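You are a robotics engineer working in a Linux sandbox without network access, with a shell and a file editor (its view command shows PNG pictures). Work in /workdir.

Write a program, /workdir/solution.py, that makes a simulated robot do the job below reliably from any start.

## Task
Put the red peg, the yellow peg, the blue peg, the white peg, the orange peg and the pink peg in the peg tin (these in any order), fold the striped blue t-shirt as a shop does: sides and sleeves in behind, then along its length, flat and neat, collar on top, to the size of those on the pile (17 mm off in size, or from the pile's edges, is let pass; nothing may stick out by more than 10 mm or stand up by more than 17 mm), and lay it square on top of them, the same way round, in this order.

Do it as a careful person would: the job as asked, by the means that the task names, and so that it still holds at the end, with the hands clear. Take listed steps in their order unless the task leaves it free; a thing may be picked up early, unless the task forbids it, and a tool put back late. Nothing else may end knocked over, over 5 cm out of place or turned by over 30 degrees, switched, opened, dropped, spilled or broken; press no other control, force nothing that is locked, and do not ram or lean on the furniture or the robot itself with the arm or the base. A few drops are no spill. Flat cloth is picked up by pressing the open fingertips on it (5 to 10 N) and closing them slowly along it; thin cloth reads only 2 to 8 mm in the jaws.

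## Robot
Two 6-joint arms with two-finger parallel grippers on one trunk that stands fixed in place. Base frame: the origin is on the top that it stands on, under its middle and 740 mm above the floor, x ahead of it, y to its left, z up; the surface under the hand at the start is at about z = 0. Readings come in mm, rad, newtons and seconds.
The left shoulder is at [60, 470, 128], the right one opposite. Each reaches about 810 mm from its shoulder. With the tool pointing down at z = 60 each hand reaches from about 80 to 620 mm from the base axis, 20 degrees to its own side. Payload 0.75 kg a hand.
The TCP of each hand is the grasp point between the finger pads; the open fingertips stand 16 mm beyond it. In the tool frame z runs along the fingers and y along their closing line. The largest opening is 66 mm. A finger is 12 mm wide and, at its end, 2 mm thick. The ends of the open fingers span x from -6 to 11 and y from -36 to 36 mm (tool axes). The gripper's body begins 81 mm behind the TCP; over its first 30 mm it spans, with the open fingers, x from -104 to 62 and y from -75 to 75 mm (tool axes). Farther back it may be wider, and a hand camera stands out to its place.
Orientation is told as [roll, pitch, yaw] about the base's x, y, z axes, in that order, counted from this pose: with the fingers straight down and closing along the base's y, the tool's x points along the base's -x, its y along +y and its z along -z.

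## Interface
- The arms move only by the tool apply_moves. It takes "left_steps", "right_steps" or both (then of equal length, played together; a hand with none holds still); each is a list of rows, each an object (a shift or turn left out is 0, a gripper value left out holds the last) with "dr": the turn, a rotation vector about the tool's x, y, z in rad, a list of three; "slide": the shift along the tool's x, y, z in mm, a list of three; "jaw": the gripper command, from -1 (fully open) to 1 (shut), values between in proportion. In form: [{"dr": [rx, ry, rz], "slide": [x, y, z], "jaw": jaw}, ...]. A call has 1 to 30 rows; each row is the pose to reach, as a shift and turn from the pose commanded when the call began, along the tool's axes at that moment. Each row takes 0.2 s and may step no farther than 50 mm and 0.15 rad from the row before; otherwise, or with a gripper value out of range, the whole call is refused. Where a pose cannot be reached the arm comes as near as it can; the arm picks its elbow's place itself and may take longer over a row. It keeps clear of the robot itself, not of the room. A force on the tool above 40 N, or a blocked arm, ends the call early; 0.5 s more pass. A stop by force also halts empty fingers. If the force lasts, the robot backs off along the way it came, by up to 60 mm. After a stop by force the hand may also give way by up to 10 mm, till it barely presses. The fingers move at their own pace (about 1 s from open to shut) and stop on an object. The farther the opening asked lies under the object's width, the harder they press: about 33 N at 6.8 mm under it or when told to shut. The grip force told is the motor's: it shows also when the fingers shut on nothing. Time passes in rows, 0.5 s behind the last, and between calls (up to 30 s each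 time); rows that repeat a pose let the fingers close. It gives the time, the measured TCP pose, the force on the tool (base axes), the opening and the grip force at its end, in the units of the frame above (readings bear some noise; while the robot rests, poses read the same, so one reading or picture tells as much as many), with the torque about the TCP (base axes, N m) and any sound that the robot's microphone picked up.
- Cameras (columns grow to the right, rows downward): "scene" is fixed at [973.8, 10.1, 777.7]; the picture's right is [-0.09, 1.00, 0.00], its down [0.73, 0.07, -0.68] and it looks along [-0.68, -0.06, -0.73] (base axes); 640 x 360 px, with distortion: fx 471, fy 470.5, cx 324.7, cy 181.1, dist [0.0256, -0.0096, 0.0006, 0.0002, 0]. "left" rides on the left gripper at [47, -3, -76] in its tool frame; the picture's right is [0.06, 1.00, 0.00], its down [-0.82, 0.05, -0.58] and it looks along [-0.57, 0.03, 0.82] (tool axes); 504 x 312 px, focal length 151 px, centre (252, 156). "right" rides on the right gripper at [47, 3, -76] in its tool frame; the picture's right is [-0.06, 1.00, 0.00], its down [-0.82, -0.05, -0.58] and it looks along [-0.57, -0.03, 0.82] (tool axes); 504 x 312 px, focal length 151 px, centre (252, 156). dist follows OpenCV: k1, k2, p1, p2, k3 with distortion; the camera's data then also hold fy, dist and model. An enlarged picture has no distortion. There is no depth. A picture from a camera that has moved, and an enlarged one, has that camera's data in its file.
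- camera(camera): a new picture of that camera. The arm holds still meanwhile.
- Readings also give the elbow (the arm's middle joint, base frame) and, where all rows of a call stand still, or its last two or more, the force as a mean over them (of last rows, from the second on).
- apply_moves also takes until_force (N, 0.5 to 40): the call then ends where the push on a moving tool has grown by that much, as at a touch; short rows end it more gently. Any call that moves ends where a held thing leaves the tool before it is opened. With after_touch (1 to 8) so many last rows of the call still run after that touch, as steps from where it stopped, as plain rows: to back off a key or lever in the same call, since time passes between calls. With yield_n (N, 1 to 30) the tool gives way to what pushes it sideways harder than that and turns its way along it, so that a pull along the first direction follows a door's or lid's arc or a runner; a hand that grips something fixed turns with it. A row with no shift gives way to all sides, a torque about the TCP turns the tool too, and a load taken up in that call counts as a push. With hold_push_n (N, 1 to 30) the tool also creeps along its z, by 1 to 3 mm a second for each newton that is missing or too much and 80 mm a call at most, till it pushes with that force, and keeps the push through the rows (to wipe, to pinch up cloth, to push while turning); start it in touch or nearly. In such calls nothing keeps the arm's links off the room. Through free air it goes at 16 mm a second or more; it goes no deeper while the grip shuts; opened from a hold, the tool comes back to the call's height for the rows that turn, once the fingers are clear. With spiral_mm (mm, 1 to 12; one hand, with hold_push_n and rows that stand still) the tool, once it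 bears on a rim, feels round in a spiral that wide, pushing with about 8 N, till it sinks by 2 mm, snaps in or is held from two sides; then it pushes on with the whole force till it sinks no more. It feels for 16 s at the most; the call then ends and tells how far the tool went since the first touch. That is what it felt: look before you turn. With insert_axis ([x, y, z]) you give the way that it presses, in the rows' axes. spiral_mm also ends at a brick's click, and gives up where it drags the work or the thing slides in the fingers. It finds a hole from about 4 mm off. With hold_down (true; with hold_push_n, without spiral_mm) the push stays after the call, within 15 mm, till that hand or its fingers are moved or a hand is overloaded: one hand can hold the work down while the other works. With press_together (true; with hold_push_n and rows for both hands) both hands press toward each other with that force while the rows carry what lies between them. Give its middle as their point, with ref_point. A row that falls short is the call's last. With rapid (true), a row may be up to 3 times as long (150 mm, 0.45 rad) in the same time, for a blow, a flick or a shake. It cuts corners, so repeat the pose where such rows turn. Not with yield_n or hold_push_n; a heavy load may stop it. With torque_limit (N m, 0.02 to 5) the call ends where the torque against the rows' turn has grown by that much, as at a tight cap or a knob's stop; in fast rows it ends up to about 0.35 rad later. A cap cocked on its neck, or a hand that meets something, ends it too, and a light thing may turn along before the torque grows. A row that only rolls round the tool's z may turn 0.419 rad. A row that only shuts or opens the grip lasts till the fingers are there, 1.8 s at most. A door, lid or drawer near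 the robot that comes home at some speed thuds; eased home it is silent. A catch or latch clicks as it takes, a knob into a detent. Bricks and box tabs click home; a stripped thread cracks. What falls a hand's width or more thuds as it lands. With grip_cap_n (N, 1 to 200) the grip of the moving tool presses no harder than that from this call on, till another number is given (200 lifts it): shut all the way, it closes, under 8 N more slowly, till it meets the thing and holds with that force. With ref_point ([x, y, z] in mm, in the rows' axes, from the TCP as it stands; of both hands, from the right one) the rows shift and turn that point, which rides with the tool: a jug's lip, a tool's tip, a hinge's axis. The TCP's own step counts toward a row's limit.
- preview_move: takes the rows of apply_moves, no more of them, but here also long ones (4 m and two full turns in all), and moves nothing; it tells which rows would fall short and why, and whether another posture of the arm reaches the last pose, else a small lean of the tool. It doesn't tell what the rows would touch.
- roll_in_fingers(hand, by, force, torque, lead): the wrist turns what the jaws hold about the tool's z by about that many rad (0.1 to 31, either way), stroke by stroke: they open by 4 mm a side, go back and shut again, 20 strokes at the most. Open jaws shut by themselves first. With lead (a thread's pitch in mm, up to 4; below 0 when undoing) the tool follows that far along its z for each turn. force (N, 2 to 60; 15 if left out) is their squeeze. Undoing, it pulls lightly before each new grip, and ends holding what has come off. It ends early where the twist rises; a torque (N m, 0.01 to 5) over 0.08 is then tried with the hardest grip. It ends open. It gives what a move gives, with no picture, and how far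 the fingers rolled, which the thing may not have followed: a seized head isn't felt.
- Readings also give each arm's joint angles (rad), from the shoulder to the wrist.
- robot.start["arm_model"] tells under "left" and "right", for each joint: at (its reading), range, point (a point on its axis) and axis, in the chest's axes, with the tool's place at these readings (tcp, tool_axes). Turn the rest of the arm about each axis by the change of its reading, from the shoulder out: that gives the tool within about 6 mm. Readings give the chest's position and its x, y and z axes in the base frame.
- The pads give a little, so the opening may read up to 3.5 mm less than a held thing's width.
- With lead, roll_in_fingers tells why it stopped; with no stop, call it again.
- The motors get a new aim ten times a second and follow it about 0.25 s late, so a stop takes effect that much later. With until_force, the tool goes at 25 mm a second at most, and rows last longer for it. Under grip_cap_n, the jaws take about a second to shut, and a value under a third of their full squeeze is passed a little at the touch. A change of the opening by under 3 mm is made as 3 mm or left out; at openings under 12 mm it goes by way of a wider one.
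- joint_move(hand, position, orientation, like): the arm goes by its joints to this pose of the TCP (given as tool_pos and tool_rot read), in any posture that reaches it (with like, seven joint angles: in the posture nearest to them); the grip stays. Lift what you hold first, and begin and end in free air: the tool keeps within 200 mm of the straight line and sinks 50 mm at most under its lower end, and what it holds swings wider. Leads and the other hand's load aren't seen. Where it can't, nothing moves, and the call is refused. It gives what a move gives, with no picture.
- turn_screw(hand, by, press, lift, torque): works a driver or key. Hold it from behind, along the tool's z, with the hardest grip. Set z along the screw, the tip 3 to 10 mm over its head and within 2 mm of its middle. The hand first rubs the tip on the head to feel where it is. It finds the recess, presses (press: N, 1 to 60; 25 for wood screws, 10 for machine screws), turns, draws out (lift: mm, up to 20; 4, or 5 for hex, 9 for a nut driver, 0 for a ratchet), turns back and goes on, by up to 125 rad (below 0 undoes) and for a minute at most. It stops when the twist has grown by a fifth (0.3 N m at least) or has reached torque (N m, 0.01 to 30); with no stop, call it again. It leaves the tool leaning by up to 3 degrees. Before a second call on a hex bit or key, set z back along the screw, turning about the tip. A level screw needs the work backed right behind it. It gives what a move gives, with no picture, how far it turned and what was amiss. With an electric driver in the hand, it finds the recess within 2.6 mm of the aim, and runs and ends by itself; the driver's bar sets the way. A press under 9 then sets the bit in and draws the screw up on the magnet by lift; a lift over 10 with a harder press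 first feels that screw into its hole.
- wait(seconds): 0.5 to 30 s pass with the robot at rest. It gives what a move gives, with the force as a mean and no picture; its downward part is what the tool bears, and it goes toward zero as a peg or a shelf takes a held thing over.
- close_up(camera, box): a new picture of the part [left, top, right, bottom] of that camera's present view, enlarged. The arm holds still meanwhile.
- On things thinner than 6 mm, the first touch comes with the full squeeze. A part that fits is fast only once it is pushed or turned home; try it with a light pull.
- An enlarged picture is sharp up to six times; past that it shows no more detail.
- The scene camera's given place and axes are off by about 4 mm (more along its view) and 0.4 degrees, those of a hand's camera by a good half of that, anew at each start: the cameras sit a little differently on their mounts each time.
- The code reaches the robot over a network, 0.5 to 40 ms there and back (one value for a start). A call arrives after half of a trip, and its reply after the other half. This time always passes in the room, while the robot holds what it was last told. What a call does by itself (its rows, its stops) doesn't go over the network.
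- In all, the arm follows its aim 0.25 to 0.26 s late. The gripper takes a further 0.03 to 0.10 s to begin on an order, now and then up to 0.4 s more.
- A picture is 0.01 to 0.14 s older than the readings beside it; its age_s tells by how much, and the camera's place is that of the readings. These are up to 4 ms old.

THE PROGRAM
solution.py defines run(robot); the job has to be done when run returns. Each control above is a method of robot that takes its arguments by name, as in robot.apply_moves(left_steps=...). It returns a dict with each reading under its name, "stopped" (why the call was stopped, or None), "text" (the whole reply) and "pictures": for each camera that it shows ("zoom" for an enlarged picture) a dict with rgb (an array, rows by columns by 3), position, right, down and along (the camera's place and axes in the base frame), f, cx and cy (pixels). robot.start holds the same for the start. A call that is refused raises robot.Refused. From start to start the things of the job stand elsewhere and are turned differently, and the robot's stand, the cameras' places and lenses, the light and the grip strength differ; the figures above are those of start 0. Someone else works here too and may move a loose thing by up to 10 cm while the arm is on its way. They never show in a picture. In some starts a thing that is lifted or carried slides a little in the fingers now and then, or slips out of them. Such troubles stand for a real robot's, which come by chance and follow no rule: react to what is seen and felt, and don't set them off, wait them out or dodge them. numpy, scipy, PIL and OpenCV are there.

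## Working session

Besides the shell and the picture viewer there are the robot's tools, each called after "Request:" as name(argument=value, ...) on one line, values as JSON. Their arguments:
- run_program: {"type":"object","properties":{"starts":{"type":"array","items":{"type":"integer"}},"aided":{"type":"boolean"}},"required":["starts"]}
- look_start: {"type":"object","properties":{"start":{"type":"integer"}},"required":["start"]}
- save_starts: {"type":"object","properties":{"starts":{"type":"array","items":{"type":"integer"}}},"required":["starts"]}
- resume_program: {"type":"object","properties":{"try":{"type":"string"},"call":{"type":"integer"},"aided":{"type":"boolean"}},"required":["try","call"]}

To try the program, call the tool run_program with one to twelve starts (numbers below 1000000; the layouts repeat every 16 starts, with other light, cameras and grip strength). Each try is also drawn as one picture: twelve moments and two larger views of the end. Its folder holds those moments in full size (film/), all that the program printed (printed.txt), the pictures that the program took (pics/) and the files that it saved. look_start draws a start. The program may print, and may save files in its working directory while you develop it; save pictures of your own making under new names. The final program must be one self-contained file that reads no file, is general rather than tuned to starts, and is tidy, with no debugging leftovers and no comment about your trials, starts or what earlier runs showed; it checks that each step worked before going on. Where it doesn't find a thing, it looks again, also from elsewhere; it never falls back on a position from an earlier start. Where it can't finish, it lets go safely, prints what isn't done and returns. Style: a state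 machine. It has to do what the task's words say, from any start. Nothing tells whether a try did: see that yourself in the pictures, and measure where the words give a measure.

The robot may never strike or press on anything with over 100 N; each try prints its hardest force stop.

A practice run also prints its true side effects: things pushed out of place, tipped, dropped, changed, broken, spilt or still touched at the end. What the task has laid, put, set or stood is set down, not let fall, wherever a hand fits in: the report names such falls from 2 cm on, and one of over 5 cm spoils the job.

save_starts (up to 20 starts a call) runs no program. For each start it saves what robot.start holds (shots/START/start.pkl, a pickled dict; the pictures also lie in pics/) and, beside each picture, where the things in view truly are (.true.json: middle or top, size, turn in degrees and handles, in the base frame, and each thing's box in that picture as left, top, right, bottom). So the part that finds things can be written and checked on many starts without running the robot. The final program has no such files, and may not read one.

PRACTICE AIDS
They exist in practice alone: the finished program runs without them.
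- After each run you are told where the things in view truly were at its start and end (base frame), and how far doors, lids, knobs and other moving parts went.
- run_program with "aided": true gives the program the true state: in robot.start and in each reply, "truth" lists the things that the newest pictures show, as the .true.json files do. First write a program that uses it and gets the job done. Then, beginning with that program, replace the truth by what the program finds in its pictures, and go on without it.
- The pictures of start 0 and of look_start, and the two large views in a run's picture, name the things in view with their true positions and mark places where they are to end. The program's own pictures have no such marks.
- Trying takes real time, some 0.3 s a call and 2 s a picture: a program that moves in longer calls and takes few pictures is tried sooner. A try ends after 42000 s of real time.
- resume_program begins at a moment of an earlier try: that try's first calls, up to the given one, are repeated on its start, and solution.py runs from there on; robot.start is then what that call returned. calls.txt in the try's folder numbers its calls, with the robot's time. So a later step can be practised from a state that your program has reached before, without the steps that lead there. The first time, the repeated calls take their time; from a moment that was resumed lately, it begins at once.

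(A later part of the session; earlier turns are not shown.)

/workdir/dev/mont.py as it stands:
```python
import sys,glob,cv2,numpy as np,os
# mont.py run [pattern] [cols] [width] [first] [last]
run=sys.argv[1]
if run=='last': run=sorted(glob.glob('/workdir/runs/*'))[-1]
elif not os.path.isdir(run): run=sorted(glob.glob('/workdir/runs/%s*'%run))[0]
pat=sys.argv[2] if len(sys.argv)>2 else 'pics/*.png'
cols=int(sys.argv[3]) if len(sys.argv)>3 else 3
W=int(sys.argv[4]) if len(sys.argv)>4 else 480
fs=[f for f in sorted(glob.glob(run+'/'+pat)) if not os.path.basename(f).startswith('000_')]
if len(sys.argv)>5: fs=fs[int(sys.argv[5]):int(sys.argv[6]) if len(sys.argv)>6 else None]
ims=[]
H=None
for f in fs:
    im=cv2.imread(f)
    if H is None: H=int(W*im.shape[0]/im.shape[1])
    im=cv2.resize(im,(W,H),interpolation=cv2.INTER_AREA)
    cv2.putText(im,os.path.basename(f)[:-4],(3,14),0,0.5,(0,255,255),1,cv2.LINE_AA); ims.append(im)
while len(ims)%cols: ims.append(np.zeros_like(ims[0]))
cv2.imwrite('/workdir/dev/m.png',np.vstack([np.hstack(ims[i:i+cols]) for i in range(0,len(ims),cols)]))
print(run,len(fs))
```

```bash
cd /workdir; ls runs; for r in runs/00[6-9]*; do tail -1 $r/printed.txt; stat -c '%y %n' $r/solution.py $r/data.pkl; done; grep -v truth runs/006*/printed.txt | cut -c1-150; python3 dev/mont.py 006 'pics/*left.png' 4 380
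```

```text
002_start1
003_start12
004_start12
005_start12
006_start12
006_start15
006_start28
006_start7
jm t=69.3 rt=203 r p=[ 252.4 -560.1  257. ] e=[ 2.4 -0.1 -3. ] er=[ 0.5  0.4 -0. ] F=[6.8, -1.3, 3.3] w=66.0 g=0.1 
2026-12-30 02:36:41.097585859 +0000 runs/006_start12/solution.py
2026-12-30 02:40:05.304081166 +0000 runs/006_start12/data.pkl
jm t=78.0 rt=227 r p=[ 252.1 -560.1  257.2] e=[ 2.1 -0.1 -2.8] er=[0.3 0.4 0.5] F=[5.6, -2.4, 3.4] w=66.0 g=0.1 
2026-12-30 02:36:42.860289058 +0000 runs/006_start15/solution.py
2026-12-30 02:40:30.680080026 +0000 runs/006_start15/data.pkl
jm t=67.7 rt=197 r p=[ 251.7 -559.7  257.4] e=[ 1.7  0.3 -2.6] er=[ 0.3  0.6 -0.1] F=[5.0, -1.3, 4.0] w=66.0 g=0.1 
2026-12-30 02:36:43.151142231 +0000 runs/006_start28/solution.py
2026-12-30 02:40:01.472081338 +0000 runs/006_start28/data.pkl
jm t=77.8 rt=224 r p=[ 251.5 -560.7  257.6] e=[ 1.5 -0.7 -2.4] er=[ 0.2  0.5 -0.3] F=[6.1, -0.5, 4.2] w=66.0 g=0.0 
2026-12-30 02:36:45.172836263 +0000 runs/006_start7/solution.py
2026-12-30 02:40:30.300080043 +0000 runs/006_start7/data.pkl
runs/006_start12/printed.txt:jm t=1.4 rt=3 l p=[252.3 600.5 256.7] e=[ 2.3  0.5 -3.3] er=[-0.6  0.8  0.1] F=[6.2, 3.1, 4.8] w=66.0 g=0.0 
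runs/006_start12/printed.txt:jm t=3.3 rt=8 r p=[ 251.1 -560.1  257.1] e=[ 1.1 -0.1 -2.9] er=[ 0.2  0.9 -0. ] F=[6.0, 0.2, 4.9] w=66.0 g=0.1 
runs/006_start12/printed.txt:jm t=6.3 rt=21 l p=[249.4  84.4 102.1] e=[-1.7  5.1 -7.4] er=[ 1.3  0.7 -0.3] F=[-4.2, 9.8, -0.9] w=66.0 g=0.0 
runs/006_start12/printed.txt:jm t=7.9 rt=26 l p=[354.8  35.6  98.5] e=[ -4.2   2.8 -10.1] er=[1.2 0.8 0.1] F=[-9.8, 13.4, -2.5] w=66.0 g=0.1 
runs/006_start12/printed.txt:jm t=10.0 rt=32 l p=[426.7 246.8 108.7] e=[ -0.8  -0.5 -13. ] er=[0.9 1.5 0.3] F=[10.4, -7.5, 0.2] w=66.0 g=0.1 
runs/006_start12/printed.txt:jm t=11.8 rt=37 l p=[364.1 138.6  97.6] e=[ -0.1   2.4 -13.2] er=[ 1.7  1.1 -0.1] F=[7.6, -7.8, -1.1] w=66.0 g=0.0 
runs/006_start12/printed.txt:jm t=12.9 rt=40 l p=[317.5 200.8 155.8] e=[ 1.2  0.  -8.8] er=[0.8 1.  0.5] F=[6.3, -7.4, 1.0] w=66.0 g=0.1 
runs/006_start12/printed.txt:jm t=14.7 rt=46 l p=[381.8 102.9 171.5] e=[-3.7  1.5 -9.7] er=[ 1.2  0.6 -0.6] F=[-9.6, 10.7, -5.0] w=66.0 g=0.1 
runs/006_start12/printed.txt:jm t=16.4 rt=51 l p=[362.7 236.9  75.1] e=[ -2.2  -0.8 -10. ] er=[ 1.1  1.2 -0.1] F=[7.4, -7.0, -1.2] w=66.0 g=0.0 
runs/006_start12/printed.txt:jm t=17.6 rt=55 l p=[331.8 126.8 155.8] e=[-1.8  3.7 -8.4] er=[ 1.1  0.8 -0.4] F=[-6.9, 9.9, -3.1] w=66.0 g=0.0 
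runs/006_start12/printed.txt:jm t=18.9 rt=59 l p=[375.9 139.1 158.8] e=[-3.2  1.5 -8.4] er=[0.9 0.6 0.1] F=[-10.2, 8.3, -3.4] w=66.0 g=0.1 
runs/006_start12/printed.txt:jm t=20.0 rt=63 l p=[274.4  54.1  83.5] e=[-1.2 -0.1 -3.3] er=[ 0.6  0.3 -0.2] F=[0.8, -1.8, 4.0] w=66.0 g=0.1 
runs/006_start12/printed.txt:jm t=21.4 rt=67 l p=[298.6  10.7 133.6] e=[ -4.3   1.9 -10.4] er=[ 1.5  0.7 -0.9] F=[-8.4, 14.8, -3.3] w=66.0 g=0.1 
runs/006_start12/printed.txt:jm t=22.8 rt=71 l p=[381.1 196.4 152. ] e=[  0.4  -1.4 -12.6] er=[1.  1.3 0.1] F=[9.0, -7.9, 1.6] w=66.0 g=0.1 
runs/006_start12/printed.txt:jm t=25.8 rt=79 l p=[283.9  15.3 217.7] e=[  0.4   3.  -10.7] er=[1.6 0.8 0. ] F=[-4.6, 12.0, -5.4] w=66.0 g=0.1 
runs/006_start12/printed.txt:jm t=28.6 rt=87 l p=[248.5 224.4  89.8] e=[-1.3  0.6 -6.5] er=[ 1.   0.8 -0.3] F=[4.6, -7.0, -0.6] w=66.0 g=0.1 
runs/006_start12/printed.txt:jm t=31.3 rt=95 l p=[308.1 157.6 226. ] e=[-0.6  3.7 -8.5] er=[ 1.4  1.  -0.1] F=[-3.0, 7.4, -3.4] w=66.0 g=0.1 
runs/006_start12/printed.txt:jm t=33.8 rt=103 l p=[394.7 179.7  98.5] e=[-5.2  2.1 -8.3] er=[ 0.8  1.  -0.1] F=[-8.1, 7.6, -0.7] w=66.0 g=0.1 
runs/006_start12/printed.txt:jm t=36.1 rt=110 l p=[251.9 600.6 256.7] e=[ 1.9  0.6 -3.3] er=[-0.4  0.8  0. ] F=[5.0, 2.6, 3.8] w=66.0 g=0.1 
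runs/006_start12/printed.txt:jm t=38.4 rt=116 r p=[317.5 -12.4 111.8] e=[ -2.   -5.2 -10.5] er=[-1.5  0.7  0.4] F=[-8.2, -11.2, -0.6] w=66.0 g=0.0 
runs/006_start12/printed.txt:jm t=40.8 rt=123 r p=[252.9  32.4  76.6] e=[  1.4  -3.5 -17.7] er=[-2.   1.1 -0.3] F=[5.9, 12.0, -1.8] w=66.0 g=0.0 
runs/006_start12/printed.txt:jm t=42.6 rt=129 r p=[231.7  94.1 150.7] e=[  1.5  -3.9 -12.9] er=[-1.5  0.3 -0. ] F=[-5.6, -17.1, -4.6] w=66.0 g=0.1 
runs/006_start12/printed.txt:jm t=44.3 rt=134 r p=[ 465.8 -100.   212.8] e=[  3.9   0.3 -20.5] er=[-1.6  1.2  0.3] F=[14.2, 8.0, 1.1] w=66.0 g=0.1 
runs/006_start12/printed.txt:jm t=46.8 rt=140 r p=[354.6  20.  128.1] e=[  2.   -1.7 -20.3] er=[-1.7  1.4 -0.2] F=[9.2, 10.9, -0.6] w=66.0 g=0.1 
runs/006_start12/printed.txt:jm t=48.4 rt=146 r p=[ 337.  -156.7  133.8] e=[-2.5  1.8 -9.4] er=[-0.8  1.3  0.1] F=[6.0, 6.7, 0.2] w=66.0 g=0.0 
runs/006_start12/printed.txt:jm t=50.0 rt=150 r p=[ 340.2 -189.3  176. ] e=[-4.7 -1.5 -7.9] er=[-1.1  1.   0. ] F=[-8.4, -2.8, -2.1] w=66.0 g=0.0 
runs/006_start12/printed.txt:jm t=53.8 rt=159 r p=[288.9  10.5 203.4] e=[  0.6  -4.7 -12.6] er=[-1.5  0.8  0.4] F=[-3.5, -9.1, -2.5] w=66.0 g=0.0 
runs/006_start12/printed.txt:jm t=55.8 rt=165 r p=[304.9 -10.8 149.4] e=[  0.9  -3.4 -10. ] er=[-1.3  0.7 -1.1] F=[-8.1, -15.9, -5.7] w=66.0 g=0.1 
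runs/006_start12/printed.txt:jm t=57.7 rt=170 r p=[287.8 -45.5 220.5] e=[  2.3   2.  -15.9] er=[-1.8  0.8 -0.8] F=[9.8, 15.9, 5.3] w=66.0 g=0.1 
runs/006_start12/printed.txt:jm t=59.6 rt=175 r p=[248.9 -50.8  83.8] e=[  1.6  -3.  -13.6] er=[-1.9  0.9 -0.2] F=[5.2, 9.1, -1.1] w=66.0 g=0.1 
runs/006_start12/printed.txt:jm t=60.9 rt=179 r p=[275.8 -46.3 112.9] e=[-3.6 -4.4 -9.9] er=[-1.3  0.3  0.4] F=[-6.2, -9.7, -1.0] w=66.0 g=0.1 
runs/006_start12/printed.txt:jm t=62.1 rt=182 r p=[244.4 -23.  148.7] e=[ -0.5  -3.3 -19.2] er=[-2.2  1.5 -0.4] F=[1.3, 5.1, -2.6] w=66.0 g=0.1 
runs/006_start12/printed.txt:jm t=63.6 rt=186 r p=[395.  -34.6 194.6] e=[ -0.2  -2.6 -11.6] er=[-1.4  0.7  0.3] F=[-12.4, -12.7, -5.4] w=66.0 g=0.0 
runs/006_start12/printed.txt:jm t=65.3 rt=191 r p=[315.2 -64.3 193.2] e=[  2.9  -1.1 -13.8] er=[-1.4  0.6  0.1] F=[8.9, 7.7, 1.9] w=66.0 g=0.1 
runs/006_start12/printed.txt:jm t=66.7 rt=196 r p=[271.6 125.7 100.4] e=[ -3.6  -5.3 -14.3] er=[-1.9  1.1 -0.3] F=[-5.8, -12.7, 0.2] w=66.0 g=0.1 
runs/006_start12/printed.txt:jm t=69.3 rt=203 r p=[ 252.4 -560.1  257. ] e=[ 2.4 -0.1 -3. ] er=[ 0.5  0.4 -0. ] F=[6.8, -1.3, 3.3] w=66.0 g=0.1 
runs/006_start15/printed.txt:jm t=2.7 rt=6 l p=[251.6 599.5 256.5] e=[ 1.6 -0.5 -3.5] er=[-0.5  0.9  0. ] F=[5.9, 2.5, 5.5] w=66.0 g=0.1 
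runs/006_start15/printed.txt:jm t=4.5 rt=11 r p=[ 251.8 -558.9  257.8] e=[ 1.8  1.1 -2.2] er=[0.3 0.5 0.1] F=[6.7, -1.0, 4.4] w=66.0 g=0.1 
runs/006_start15/printed.txt:jm t=7.2 rt=23 l p=[357.8  90.2  75.9] e=[-0.   2.6 -3.7] er=[0.3 0.7 0.6] F=[-0.4, -0.8, 3.0] w=66.0 g=0.0 
runs/006_start15/printed.txt:jm t=9.6 rt=30 l p=[337.6  81.3 218.9] e=[-2.4  0.4 -9.7] er=[ 1.3  0.6 -0.8] F=[-9.2, 11.7, -6.6] w=66.0 g=0.0 
runs/006_start15/printed.txt:jm t=11.6 rt=36 l p=[288.9 212.7 180. ] e=[-0.4 -0.5 -7.3] er=[ 1.3  0.7 -0.7] F=[4.1, -6.4, 2.0] w=66.0 g=0.0 
runs/006_start15/printed.txt:jm t=12.9 rt=40 l p=[302.3 144.2 169.5] e=[-1.7  3.9 -8.1] er=[0.6 0.6 0.4] F=[-5.8, 8.1, -2.8] w=66.0 g=0.0 
runs/006_start15/printed.txt:jm t=16.1 rt=49 l p=[252.9 167.3  73.1] e=[ 0.9  1.1 -6.7] er=[0.9 0.3 0.1] F=[3.9, -7.7, -2.4] w=66.0 g=0.1 
runs/006_start15/printed.txt:jm t=19.4 rt=60 l p=[351.9 310.1 197.5] e=[ -2.6  -0.3 -12.8] er=[ 0.9  1.8 -0.2] F=[-1.3, -0.4, -5.1] w=66.0 g=0.0 
runs/006_start15/printed.txt:jm t=20.8 rt=64 l p=[307.5 115.3 140.8] e=[-1.3  1.4 -3.9] er=[ 0.8  0.7 -0.2] F=[0.5, -0.2, 3.2] w=66.0 g=0.0 
runs/006_start15/printed.txt:jm t=22.6 rt=69 l p=[245.5 242.7  79.4] e=[ 0.2  1.4 -4.5] er=[1.  0.6 0.4] F=[2.2, -7.3, -1.6] w=66.0 g=0.1 
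runs/006_start15/printed.txt:jm t=25.4 rt=78 l p=[223.8 415.2 194. ] e=[-1.   0.4 -3.7] er=[ 0.2  1.  -0.1] F=[3.6, -1.7, 1.3] w=66.0 g=0.0 
runs/006_start15/printed.txt:jm t=27.7 rt=85 l p=[403.1 149.9 207. ] e=[-1.   2.1 -8.6] er=[ 1.   1.2 -0.3] F=[-10.4, 9.9, -6.5] w=66.0 g=0.1 
runs/006_start15/printed.txt:jm t=30.4 rt=92 l p=[301.6 230.7 157.3] e=[ 1.   0.9 -8.1] er=[ 0.8  0.9 -0.1] F=[8.0, -6.2, 0.8] w=66.0 g=0.0 
runs/006_start15/printed.txt:jm t=33.3 rt=100 l p=[290.9 205.  193.1] e=[ 1.1  1.1 -7.6] er=[1.2 0.9 0.4] F=[6.5, -6.2, 2.7] w=66.0 g=0.0 
runs/006_start15/printed.txt:jm t=35.1 rt=106 l p=[307.1 184.2  77.6] e=[-2.8  5.5 -6.7] er=[ 0.8  0.9 -0. ] F=[-5.4, 7.7, 0.0] w=66.0 g=0.1 
runs/006_start15/printed.txt:jm t=36.8 rt=111 l p=[306.  281.3 175.7] e=[-0.  -1.5 -7.1] er=[0.9 1.1 0.2] F=[5.6, -5.9, 0.4] w=66.0 g=0.1 
runs/006_start15/printed.txt:jm t=38.6 rt=116 l p=[388.7 287.1  71.8] e=[-1.2 -0.1 -2.7] er=[ 0.4  0.2 -0.5] F=[1.1, -0.4, 3.9] w=66.0 g=0.1 
runs/006_start15/printed.txt:jm t=41.6 rt=124 l p=[366.2  89.8 114.1] e=[-2.1  4.2 -9.3] er=[ 0.9  1.  -0. ] F=[-7.9, 9.9, -1.7] w=66.0 g=0.1 
runs/006_start15/printed.txt:jm t=44.4 rt=133 l p=[252.5 600.2 256.5] e=[ 2.5  0.2 -3.5] er=[-0.3  0.5  0.1] F=[6.2, 2.5, 5.2] w=66.0 g=0.1 
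runs/006_start15/printed.txt:jm t=46.9 rt=140 r p=[284.1   3.4 151.8] e=[ -1.7  -3.4 -10.5] er=[-1.5  0.7  0.3] F=[-7.7, -17.2, -4.1] w=66.0 g=0.1 
runs/006_start15/printed.txt:jm t=49.4 rt=146 r p=[267.3  15.5 136.7] e=[  0.9  -1.1 -16.7] er=[-2.   0.6  0.1] F=[6.0, 11.4, -0.4] w=66.0 g=0.2 
runs/006_start15/printed.txt:jm t=52.5 rt=154 r p=[ 312.6 -193.2  222. ] e=[ 0.1  1.3 -7.6] er=[-0.8  1.   0. ] F=[6.7, 6.7, 2.7] w=66.0 g=0.0 
runs/006_start15/printed.txt:jm t=54.6 rt=160 r p=[276.8  80.4 128.3] e=[ -1.   -3.1 -12.3] er=[-1.5  0.9  0.2] F=[-6.5, -20.3, -3.4] w=66.0 g=0.1 
runs/006_start15/printed.txt:jm t=56.8 rt=166 r p=[293.1  33.5 149. ] e=[ -2.2   1.2 -20.9] er=[-2.3  0.7  0.7] F=[5.7, 13.9, 2.0] w=66.0 g=0.0 
runs/006_start15/printed.txt:jm t=58.7 rt=171 r p=[356.5 -70.1 186.1] e=[ -0.6   1.7 -15.7] er=[-1.7  1.4  0. ] F=[9.7, 9.7, 2.0] w=66.0 g=0.1 
runs/006_start15/printed.txt:jm t=60.3 rt=176 r p=[359.6 -19.4  96.3] e=[ -2.5  -5.6 -11.9] er=[-1.5  1.3 -0.7] F=[-7.5, -11.6, -0.8] w=66.0 g=0.0 
runs/006_start15/printed.txt:jm t=62.4 rt=182 r p=[301.8  13.7  76.8] e=[ -3.8  -1.2 -18.7] er=[-2.   0.6  0.8] F=[7.7, 11.0, -2.9] w=66.0 g=0.1 
runs/006_start15/printed.txt:jm t=64.3 rt=187 r p=[270.1  37.1 219.8] e=[  1.3  -2.6 -11.7] er=[-1.3  0.6  0. ] F=[-5.9, -16.5, -6.6] w=66.0 g=0.0 
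runs/006_start15/printed.txt:jm t=65.8 rt=191 r p=[297.3 130.1 133.9] e=[ 1.4 -1.7 -7.5] er=[-0.7  0.6 -0.6] F=[1.4, 2.3, 3.8] w=66.0 g=0.0 
runs/006_start15/printed.txt:jm t=67.7 rt=197 r p=[306.1 122.9 106.9] e=[-2.7 -0.2 -7.6] er=[-0.9  0.6  0.2] F=[0.6, 1.2, 4.2] w=66.0 g=0.1 
runs/006_start15/printed.txt:jm t=69.1 rt=201 r p=[233.2  21.6 171.3] e=[  2.9   1.1 -17.4] er=[-1.6  0.9  0.2] F=[6.9, 14.4, 1.6] w=66.0 g=0.1 
runs/006_start15/printed.txt:jm t=70.7 rt=205 r p=[263.5 -47.6 158.9] e=[ -2.    1.1 -13.3] er=[-1.6  0.5  0.9] F=[4.8, 9.4, 0.2] w=66.0 g=0.2 
runs/006_start15/printed.txt:jm t=72.0 rt=209 r p=[328.6 -17.9  95.8] e=[ -4.3  -4.4 -10.8] er=[-1.5  0.6  0.1] F=[-7.6, -7.6, 0.5] w=66.0 g=0.0 
runs/006_start15/printed.txt:jm t=73.5 rt=214 r p=[298.2  -6.7  78.4] e=[  0.3  -2.9 -16.8] er=[-1.5  1.4 -0.8] F=[5.5, 11.0, -1.7] w=66.0 g=0.0 
runs/006_start15/printed.txt:jm t=75.4 rt=220 r p=[289.4 107.3  62.9] e=[  0.1  -5.9 -13.5] er=[-1.6  0.9 -0.7] F=[-7.7, -19.6, -1.7] w=66.0 g=0.1 
runs/006_start15/printed.txt:jm t=78.0 rt=227 r p=[ 252.1 -560.1  257.2] e=[ 2.1 -0.1 -2.8] er=[0.3 0.4 0.5] F=[5.6, -2.4, 3.4] w=66.0 g=0.1 
runs/006_start28/printed.txt:jm t=1.4 rt=3 l p=[252.  600.4 256.9] e=[ 2.   0.4 -3.1] er=[-0.2  0.5 -0.1] F=[6.3, 2.3, 5.7] w=66.0 g=0.1 
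runs/006_start28/printed.txt:jm t=3.0 rt=7 r p=[ 251.3 -559.8  256.9] e=[ 1.3  0.2 -3.1] er=[ 0.1  0.8 -0.1] F=[6.4, -2.1, 4.6] w=66.0 g=0.0 
runs/006_start28/printed.txt:jm t=5.9 rt=20 l p=[249.5  84.5 101.4] e=[-1.6  5.2 -8.1] er=[ 1.3  0.6 -0.2] F=[-4.3, 10.5, -0.1] w=66.0 g=0.2 
runs/006_start28/printed.txt:jm t=7.4 rt=24 l p=[355.9  35.5  98.6] e=[ -3.1   2.7 -10. ] er=[1.3 1.  0.2] F=[-10.0, 13.7, -2.6] w=66.0 g=0.0 
runs/006_start28/printed.txt:jm t=9.6 rt=30 l p=[426.2 246.1 108.7] e=[ -1.3  -1.2 -13. ] er=[0.9 1.5 0. ] F=[9.5, -7.1, -0.8] w=66.0 g=0.1 
runs/006_start28/printed.txt:jm t=11.2 rt=36 l p=[363.7 138.1  97.2] e=[ -0.5   1.9 -13.6] er=[1.5 1.2 0. ] F=[7.2, -8.5, -0.8] w=66.0 g=0.1 
runs/006_start28/printed.txt:jm t=12.4 rt=40 l p=[317.7 201.1 155.2] e=[ 1.4  0.3 -9.4] er=[0.8 1.  0.7] F=[6.1, -7.6, 0.8] w=66.0 g=0.0 
runs/006_start28/printed.txt:jm t=14.1 rt=45 l p=[381.6 102.4 171.7] e=[-3.9  1.  -9.5] er=[ 1.1  0.7 -0.4] F=[-9.6, 10.6, -3.9] w=66.0 g=0.0 
runs/006_start28/printed.txt:jm t=15.7 rt=50 l p=[362.8 236.9  75.3] e=[-2.1 -0.8 -9.8] er=[ 1.   1.1 -0. ] F=[7.9, -6.2, -0.5] w=66.0 g=0.0 
runs/006_start28/printed.txt:jm t=17.0 rt=54 l p=[332.1 126.9 155.5] e=[-1.5  3.8 -8.7] er=[ 1.1  0.9 -0.4] F=[-6.7, 9.9, -3.3] w=66.0 g=0.0 
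runs/006_start28/printed.txt:jm t=18.3 rt=59 l p=[375.  139.5 159. ] e=[-4.1  1.9 -8.2] er=[1.  0.9 0.1] F=[-9.4, 9.6, -3.7] w=66.0 g=0.1 
runs/006_start28/printed.txt:jm t=19.3 rt=62 l p=[273.1  54.1  83.2] e=[-2.5 -0.1 -3.6] er=[ 0.6  0.1 -0.5] F=[0.6, -1.8, 4.2] w=66.0 g=0.0 
runs/006_start28/printed.txt:jm t=20.6 rt=66 l p=[299.7  11.2 134. ] e=[ -3.2   2.4 -10. ] er=[ 1.1  0.6 -0.6] F=[-8.1, 15.2, -3.2] w=66.0 g=0.1 
runs/006_start28/printed.txt:jm t=22.0 rt=70 l p=[380.6 196.7 152.5] e=[ -0.1  -1.1 -12.1] er=[1.4 1.4 0.3] F=[9.4, -8.0, 0.7] w=66.0 g=0.0 
runs/006_start28/printed.txt:jm t=24.9 rt=78 l p=[283.8  15.9 217.4] e=[  0.3   3.6 -11. ] er=[ 1.4  0.7 -0.2] F=[-3.0, 11.8, -4.1] w=66.0 g=0.0 
runs/006_start28/printed.txt:jm t=27.8 rt=86 l p=[247.9 223.3  89.5] e=[-1.9 -0.5 -6.8] er=[ 0.9  0.6 -0.1] F=[4.8, -7.3, -1.1] w=66.0 g=0.2 
runs/006_start28/printed.txt:jm t=30.4 rt=94 l p=[308.4 157.5 224.7] e=[-0.3  3.6 -9.8] er=[ 1.2  0.7 -0.1] F=[-2.4, 7.1, -4.6] w=66.0 g=0.0 
runs/006_start28/printed.txt:jm t=32.9 rt=100 l p=[394.3 179.   98.2] e=[-5.6  1.4 -8.6] er=[1.1 0.9 0.1] F=[-9.1, 7.1, -1.4] w=66.0 g=0.1 
runs/006_start28/printed.txt:jm t=35.1 rt=107 l p=[252.  601.  256.6] e=[ 2.   1.  -3.4] er=[-0.5  0.7 -0.3] F=[6.7, 2.5, 5.1] w=66.0 g=0.0 
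runs/006_start28/printed.txt:jm t=37.4 rt=113 r p=[317.5 -12.7 111.9] e=[ -2.   -5.5 -10.4] er=[-1.4  0.6  0.4] F=[-7.1, -11.1, -1.7] w=66.0 g=0.1 
runs/006_start28/printed.txt:jm t=39.7 rt=120 r p=[252.4  33.3  76.7] e=[  0.9  -2.6 -17.6] er=[-2.1  1.3 -0.6] F=[6.1, 10.9, -2.5] w=66.0 g=0.1 
runs/006_start28/printed.txt:jm t=41.6 rt=126 r p=[232.3  94.1 150.3] e=[  2.1  -3.9 -13.3] er=[-1.4  0.5  0.2] F=[-6.0, -17.8, -4.5] w=66.0 g=0.1 
runs/006_start28/printed.txt:jm t=43.2 rt=131 r p=[ 465.6 -100.6  212.6] e=[  3.7  -0.3 -20.7] er=[-1.6  1.3  0.4] F=[14.8, 8.2, 2.6] w=66.0 g=0.0 
runs/006_start28/printed.txt:jm t=45.7 rt=137 r p=[354.6  19.8 127.9] e=[  2.   -1.9 -20.5] er=[-1.6  1.6 -0.5] F=[9.7, 11.4, 0.0] w=66.0 g=0.1 
runs/006_start28/printed.txt:jm t=47.2 rt=142 r p=[ 337.5 -156.6  133.9] e=[-2.   1.9 -9.3] er=[-1.   1.6  0.1] F=[6.2, 7.2, 0.0] w=66.0 g=0.3 
runs/006_start28/printed.txt:jm t=48.8 rt=147 r p=[ 340.6 -189.6  175.4] e=[-4.3 -1.8 -8.5] er=[-1.   0.8 -0.1] F=[-9.0, -3.0, -1.6] w=66.0 g=0.1 
runs/006_start28/printed.txt:jm t=52.5 rt=156 r p=[289.1  10.  204.2] e=[  0.8  -5.2 -11.8] er=[-1.6  0.4  0.3] F=[-4.3, -9.9, -2.3] w=66.0 g=0.0 
runs/006_start28/printed.txt:jm t=54.5 rt=161 r p=[304.9 -10.8 149.5] e=[ 0.9 -3.4 -9.9] er=[-1.4  0.9 -0.6] F=[-8.2, -15.9, -4.6] w=66.0 g=0.0 
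runs/006_start28/printed.txt:jm t=56.4 rt=166 r p=[288.2 -45.6 220.5] e=[  2.7   1.9 -15.9] er=[-1.8  0.8 -0.5] F=[8.5, 15.7, 4.8] w=66.0 g=0.0 
runs/006_start28/printed.txt:jm t=58.2 rt=171 r p=[248.2 -50.7  83.8] e=[  0.9  -2.9 -13.6] er=[-2.2  0.8 -0.1] F=[5.1, 10.2, -1.2] w=66.0 g=0.1 
runs/006_start28/printed.txt:jm t=59.4 rt=175 r p=[277.2 -46.5 113. ] e=[-2.2 -4.6 -9.8] er=[-1.1  0.3  0.8] F=[-6.0, -9.6, -1.5] w=66.0 g=0.1 
runs/006_start28/printed.txt:jm t=60.6 rt=178 r p=[243.8 -24.  146.4] e=[ -1.1  -4.3 -21.5] er=[-2.7  1.3 -0.7] F=[0.3, 0.4, -4.4] w=66.0 g=0.0 
runs/006_start28/printed.txt:jm t=62.1 rt=182 r p=[394.  -34.1 194.6] e=[ -1.2  -2.1 -11.6] er=[-1.4  0.8  0.5] F=[-11.4, -13.0, -6.8] w=66.0 g=0.0 
runs/006_start28/printed.txt:jm t=63.8 rt=186 r p=[315.3 -63.8 193.4] e=[  3.   -0.6 -13.6] er=[-1.5  0.6  0.5] F=[9.0, 7.5, 1.3] w=66.0 g=0.1 
runs/006_start28/printed.txt:jm t=65.2 rt=191 r p=[271.6 125.7 100. ] e=[ -3.6  -5.3 -14.7] er=[-1.6  0.9  0. ] F=[-6.1, -12.8, 0.3] w=66.0 g=0.0 
runs/006_start28/printed.txt:jm t=67.7 rt=197 r p=[ 251.7 -559.7  257.4] e=[ 1.7  0.3 -2.6] er=[ 0.3  0.6 -0.1] F=[5.0, -1.3, 4.0] w=66.0 g=0.1 
runs/006_start7/printed.txt:jm t=2.7 rt=6 l p=[251.5 599.7 256.4] e=[ 1.5 -0.3 -3.6] er=[-0.5  0.9  0. ] F=[5.9, 2.4, 4.3] w=66.0 g=0.1 
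runs/006_start7/printed.txt:jm t=4.4 rt=11 r p=[ 252.2 -559.8  257.2] e=[ 2.2  0.2 -2.8] er=[ 0.3  0.6 -0. ] F=[5.3, -1.0, 4.8] w=66.0 g=0.0 
runs/006_start7/printed.txt:jm t=8.1 rt=25 l p=[405.8  43.8  68.4] e=[ -1.8   6.5 -11.2] er=[ 1.5  1.1 -0.1] F=[-5.0, 8.6, 1.5] w=66.0 g=0.1 
runs/006_start7/printed.txt:jm t=11.5 rt=34 l p=[337.7 161.9 176.6] e=[ -0.5  -0.6 -10.7] er=[1.1 0.9 0.1] F=[5.8, -6.3, 0.7] w=66.0 g=0.1 
runs/006_start7/printed.txt:jm t=13.0 rt=39 l p=[352.8  93.6 168.5] e=[-1.2  3.3 -9.1] er=[1.  0.8 0.5] F=[-8.2, 9.7, -3.6] w=66.0 g=0.0 
runs/006_start7/printed.txt:jm t=16.3 rt=48 l p=[302.5 117.7  69.6] e=[  0.6   1.8 -10.2] er=[1.1 0.7 0.1] F=[3.6, -7.4, -2.7] w=66.0 g=0.1 
runs/006_start7/printed.txt:jm t=19.6 rt=59 l p=[401.6 260.  197.8] e=[ -2.9  -0.4 -12.5] er=[0.7 1.9 0.1] F=[-3.1, 1.9, -4.9] w=66.0 g=0.0 
runs/006_start7/printed.txt:jm t=20.9 rt=63 l p=[356.7  64.  139.1] e=[-1.6  1.3 -5.6] er=[ 0.8  0.6 -0.4] F=[1.4, -1.2, 3.0] w=66.0 g=0.0 
runs/006_start7/printed.txt:jm t=22.7 rt=68 l p=[295.4 193.5  76.6] e=[ 0.1  2.  -7.3] er=[1.3 0.8 0.2] F=[4.6, -7.2, -1.7] w=66.0 g=0.1 
runs/006_start7/printed.txt:jm t=25.3 rt=75 l p=[273.9 365.  193.8] e=[-0.8  0.3 -3.9] er=[ 0.6  0.7 -0.1] F=[4.8, -1.2, 3.6] w=66.0 g=0.0 
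runs/006_start7/printed.txt:jm t=28.7 rt=86 l p=[348.4 183.5 157.9] e=[-2.2  3.7 -7.5] er=[ 0.9  0.8 -0.3] F=[-5.8, 7.5, -3.2] w=66.0 g=0.0 
runs/006_start7/printed.txt:jm t=31.6 rt=94 l p=[339.9 154.  189.4] e=[  1.5   1.1 -11.3] er=[1.4 1.3 0.7] F=[6.3, -5.7, 0.9] w=66.0 g=0.1 
runs/006_start7/printed.txt:jm t=33.4 rt=99 l p=[357.9 133.4  76.2] e=[-2.   4.7 -8.1] er=[ 0.8  0.9 -0.2] F=[-5.6, 9.1, -0.5] w=66.0 g=0.1 
runs/006_start7/printed.txt:jm t=35.2 rt=104 l p=[355.7 230.3 172.9] e=[-0.3 -2.5 -9.9] er=[0.9 1.2 0.2] F=[6.4, -7.0, 0.4] w=66.0 g=0.0 
runs/006_start7/printed.txt:jm t=36.9 rt=109 l p=[439.4 237.1  70.9] e=[-2.   0.  -3.6] er=[ 0.6  0.3 -0.6] F=[1.3, -1.1, 3.5] w=66.0 g=0.1 
runs/006_start7/printed.txt:jm t=38.7 rt=114 l p=[295.4  29.2 156.1] e=[ -1.8   2.8 -10.1] er=[ 0.9  0.8 -0.2] F=[-7.2, 13.3, -4.0] w=66.0 g=0.0 
runs/006_start7/printed.txt:jm t=41.0 rt=121 l p=[475.8 115.5 107.6] e=[ -2.7   1.4 -11.1] er=[ 1.   1.2 -0.6] F=[-14.8, 12.2, -3.9] w=66.0 g=0.0 
runs/006_start7/printed.txt:jm t=42.9 rt=126 l p=[404.9 196.1 215. ] e=[  1.4  -3.2 -13.2] er=[1.1 1.5 0.2] F=[11.2, -8.3, 3.4] w=66.0 g=0.1 
runs/006_start7/printed.txt:jm t=45.0 rt=132 l p=[252.1 599.9 256.9] e=[ 2.1 -0.1 -3.1] er=[-0.3  0.7 -0.1] F=[6.4, 2.5, 3.9] w=66.0 g=0.1 
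runs/006_start7/printed.txt:jm t=47.6 rt=139 r p=[269.8 -22.1 173.3] e=[ -1.1  -5.1 -10.8] er=[-1.6  0.9 -0.4] F=[-4.5, -11.9, -3.2] w=66.0 g=0.1 
runs/006_start7/printed.txt:jm t=49.1 rt=143 r p=[333.7 -45.3 152.1] e=[ -2.1  -2.1 -10.2] er=[-1.3  0.7  0.7] F=[-9.7, -14.3, -5.9] w=66.0 g=0.0 
runs/006_start7/printed.txt:jm t=51.6 rt=150 r p=[305.6 -30.4 138.2] e=[  1.6  -1.2 -15.2] er=[-2.   0.9  0.5] F=[6.6, 8.6, -0.5] w=66.0 g=0.1 
runs/006_start7/printed.txt:jm t=54.8 rt=157 r p=[ 338.7 -239.2  222.4] e=[ 0.3  1.8 -7.2] er=[-0.9  1.2  0.1] F=[7.3, 5.6, 2.7] w=66.0 g=0.1 
runs/006_start7/printed.txt:jm t=57.0 rt=164 r p=[311.2  40.2 151.6] e=[ -0.6  -3.5 -12.3] er=[-1.5  0.8  0.4] F=[-6.2, -11.8, -3.3] w=66.0 g=0.1 
runs/006_start7/printed.txt:jm t=58.2 rt=168 r p=[283.3  87.7  71. ] e=[ -3.4  -4.8 -13.5] er=[-1.6  1.2 -0.6] F=[-7.0, -18.9, -2.5] w=66.0 g=0.2 
runs/006_start7/printed.txt:jm t=59.8 rt=172 r p=[323.7  40.  118.5] e=[ -2.5   1.2 -22.1] er=[-1.8  0.9 -0. ] F=[7.0, 19.1, 0.6] w=66.0 g=0.0 
runs/006_start7/printed.txt:jm t=62.0 rt=178 r p=[301.5  13.8  88. ] e=[ -3.3  -2.6 -10.2] er=[-1.6  0.6  0.9] F=[-9.5, -17.0, -3.2] w=66.0 g=0.1 
runs/006_start7/printed.txt:jm t=63.2 rt=181 r p=[338.  -12.3 152.1] e=[ -0.9   1.4 -17.8] er=[-1.8  1.4 -0.1] F=[7.0, 13.4, 2.5] w=66.0 g=0.2 
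runs/006_start7/printed.txt:jm t=64.6 rt=185 r p=[271.1  85.5 124.9] e=[ -2.3  -3.1 -13.6] er=[-1.5  1.  -0.3] F=[-6.8, -20.3, -4.6] w=66.0 g=0.0 
runs/006_start7/printed.txt:jm t=66.4 rt=191 r p=[ 388.3 -123.3  188.2] e=[  0.5   0.6 -13.6] er=[-1.7  1.6  0.1] F=[9.6, 7.3, 1.4] w=66.0 g=0.1 
runs/006_start7/printed.txt:jm t=68.0 rt=196 r p=[404.9 -66.5  96.7] e=[ -3.4  -5.7 -11.5] er=[-1.3  1.6 -0.5] F=[-8.4, -10.2, -0.6] w=66.0 g=0.2 
runs/006_start7/printed.txt:jm t=70.1 rt=201 r p=[344.  -35.9  79.6] e=[ -2.7  -0.7 -15.9] er=[-1.8  0.9  0.5] F=[8.8, 8.3, -2.1] w=66.0 g=0.0 
runs/006_start7/printed.txt:jm t=72.1 rt=207 r p=[311.3  -9.2 220.1] e=[  1.2  -3.2 -11.4] er=[-1.4  0.8  0.1] F=[-5.8, -13.2, -5.7] w=66.0 g=0.0 
runs/006_start7/printed.txt:jm t=73.6 rt=212 r p=[226.2 -23.3 218.8] e=[  2.1   0.2 -12.8] er=[-1.6  0.8 -0.4] F=[3.7, 10.6, 2.9] w=66.0 g=0.1 
runs/006_start7/printed.txt:jm t=75.0 rt=216 r p=[331.5  82.2 126.5] e=[ -4.8  -4.5 -14.9] er=[-1.8  0.9  0.6] F=[-6.4, -12.8, -1.3] w=66.0 g=0.1 
runs/006_start7/printed.txt:jm t=77.8 rt=224 r p=[ 251.5 -560.7  257.6] e=[ 1.5 -0.7 -2.4] er=[ 0.2  0.5 -0.3] F=[6.1, -0.5, 4.2] w=66.0 g=0.0 
/workdir/runs/006_start12 16
```

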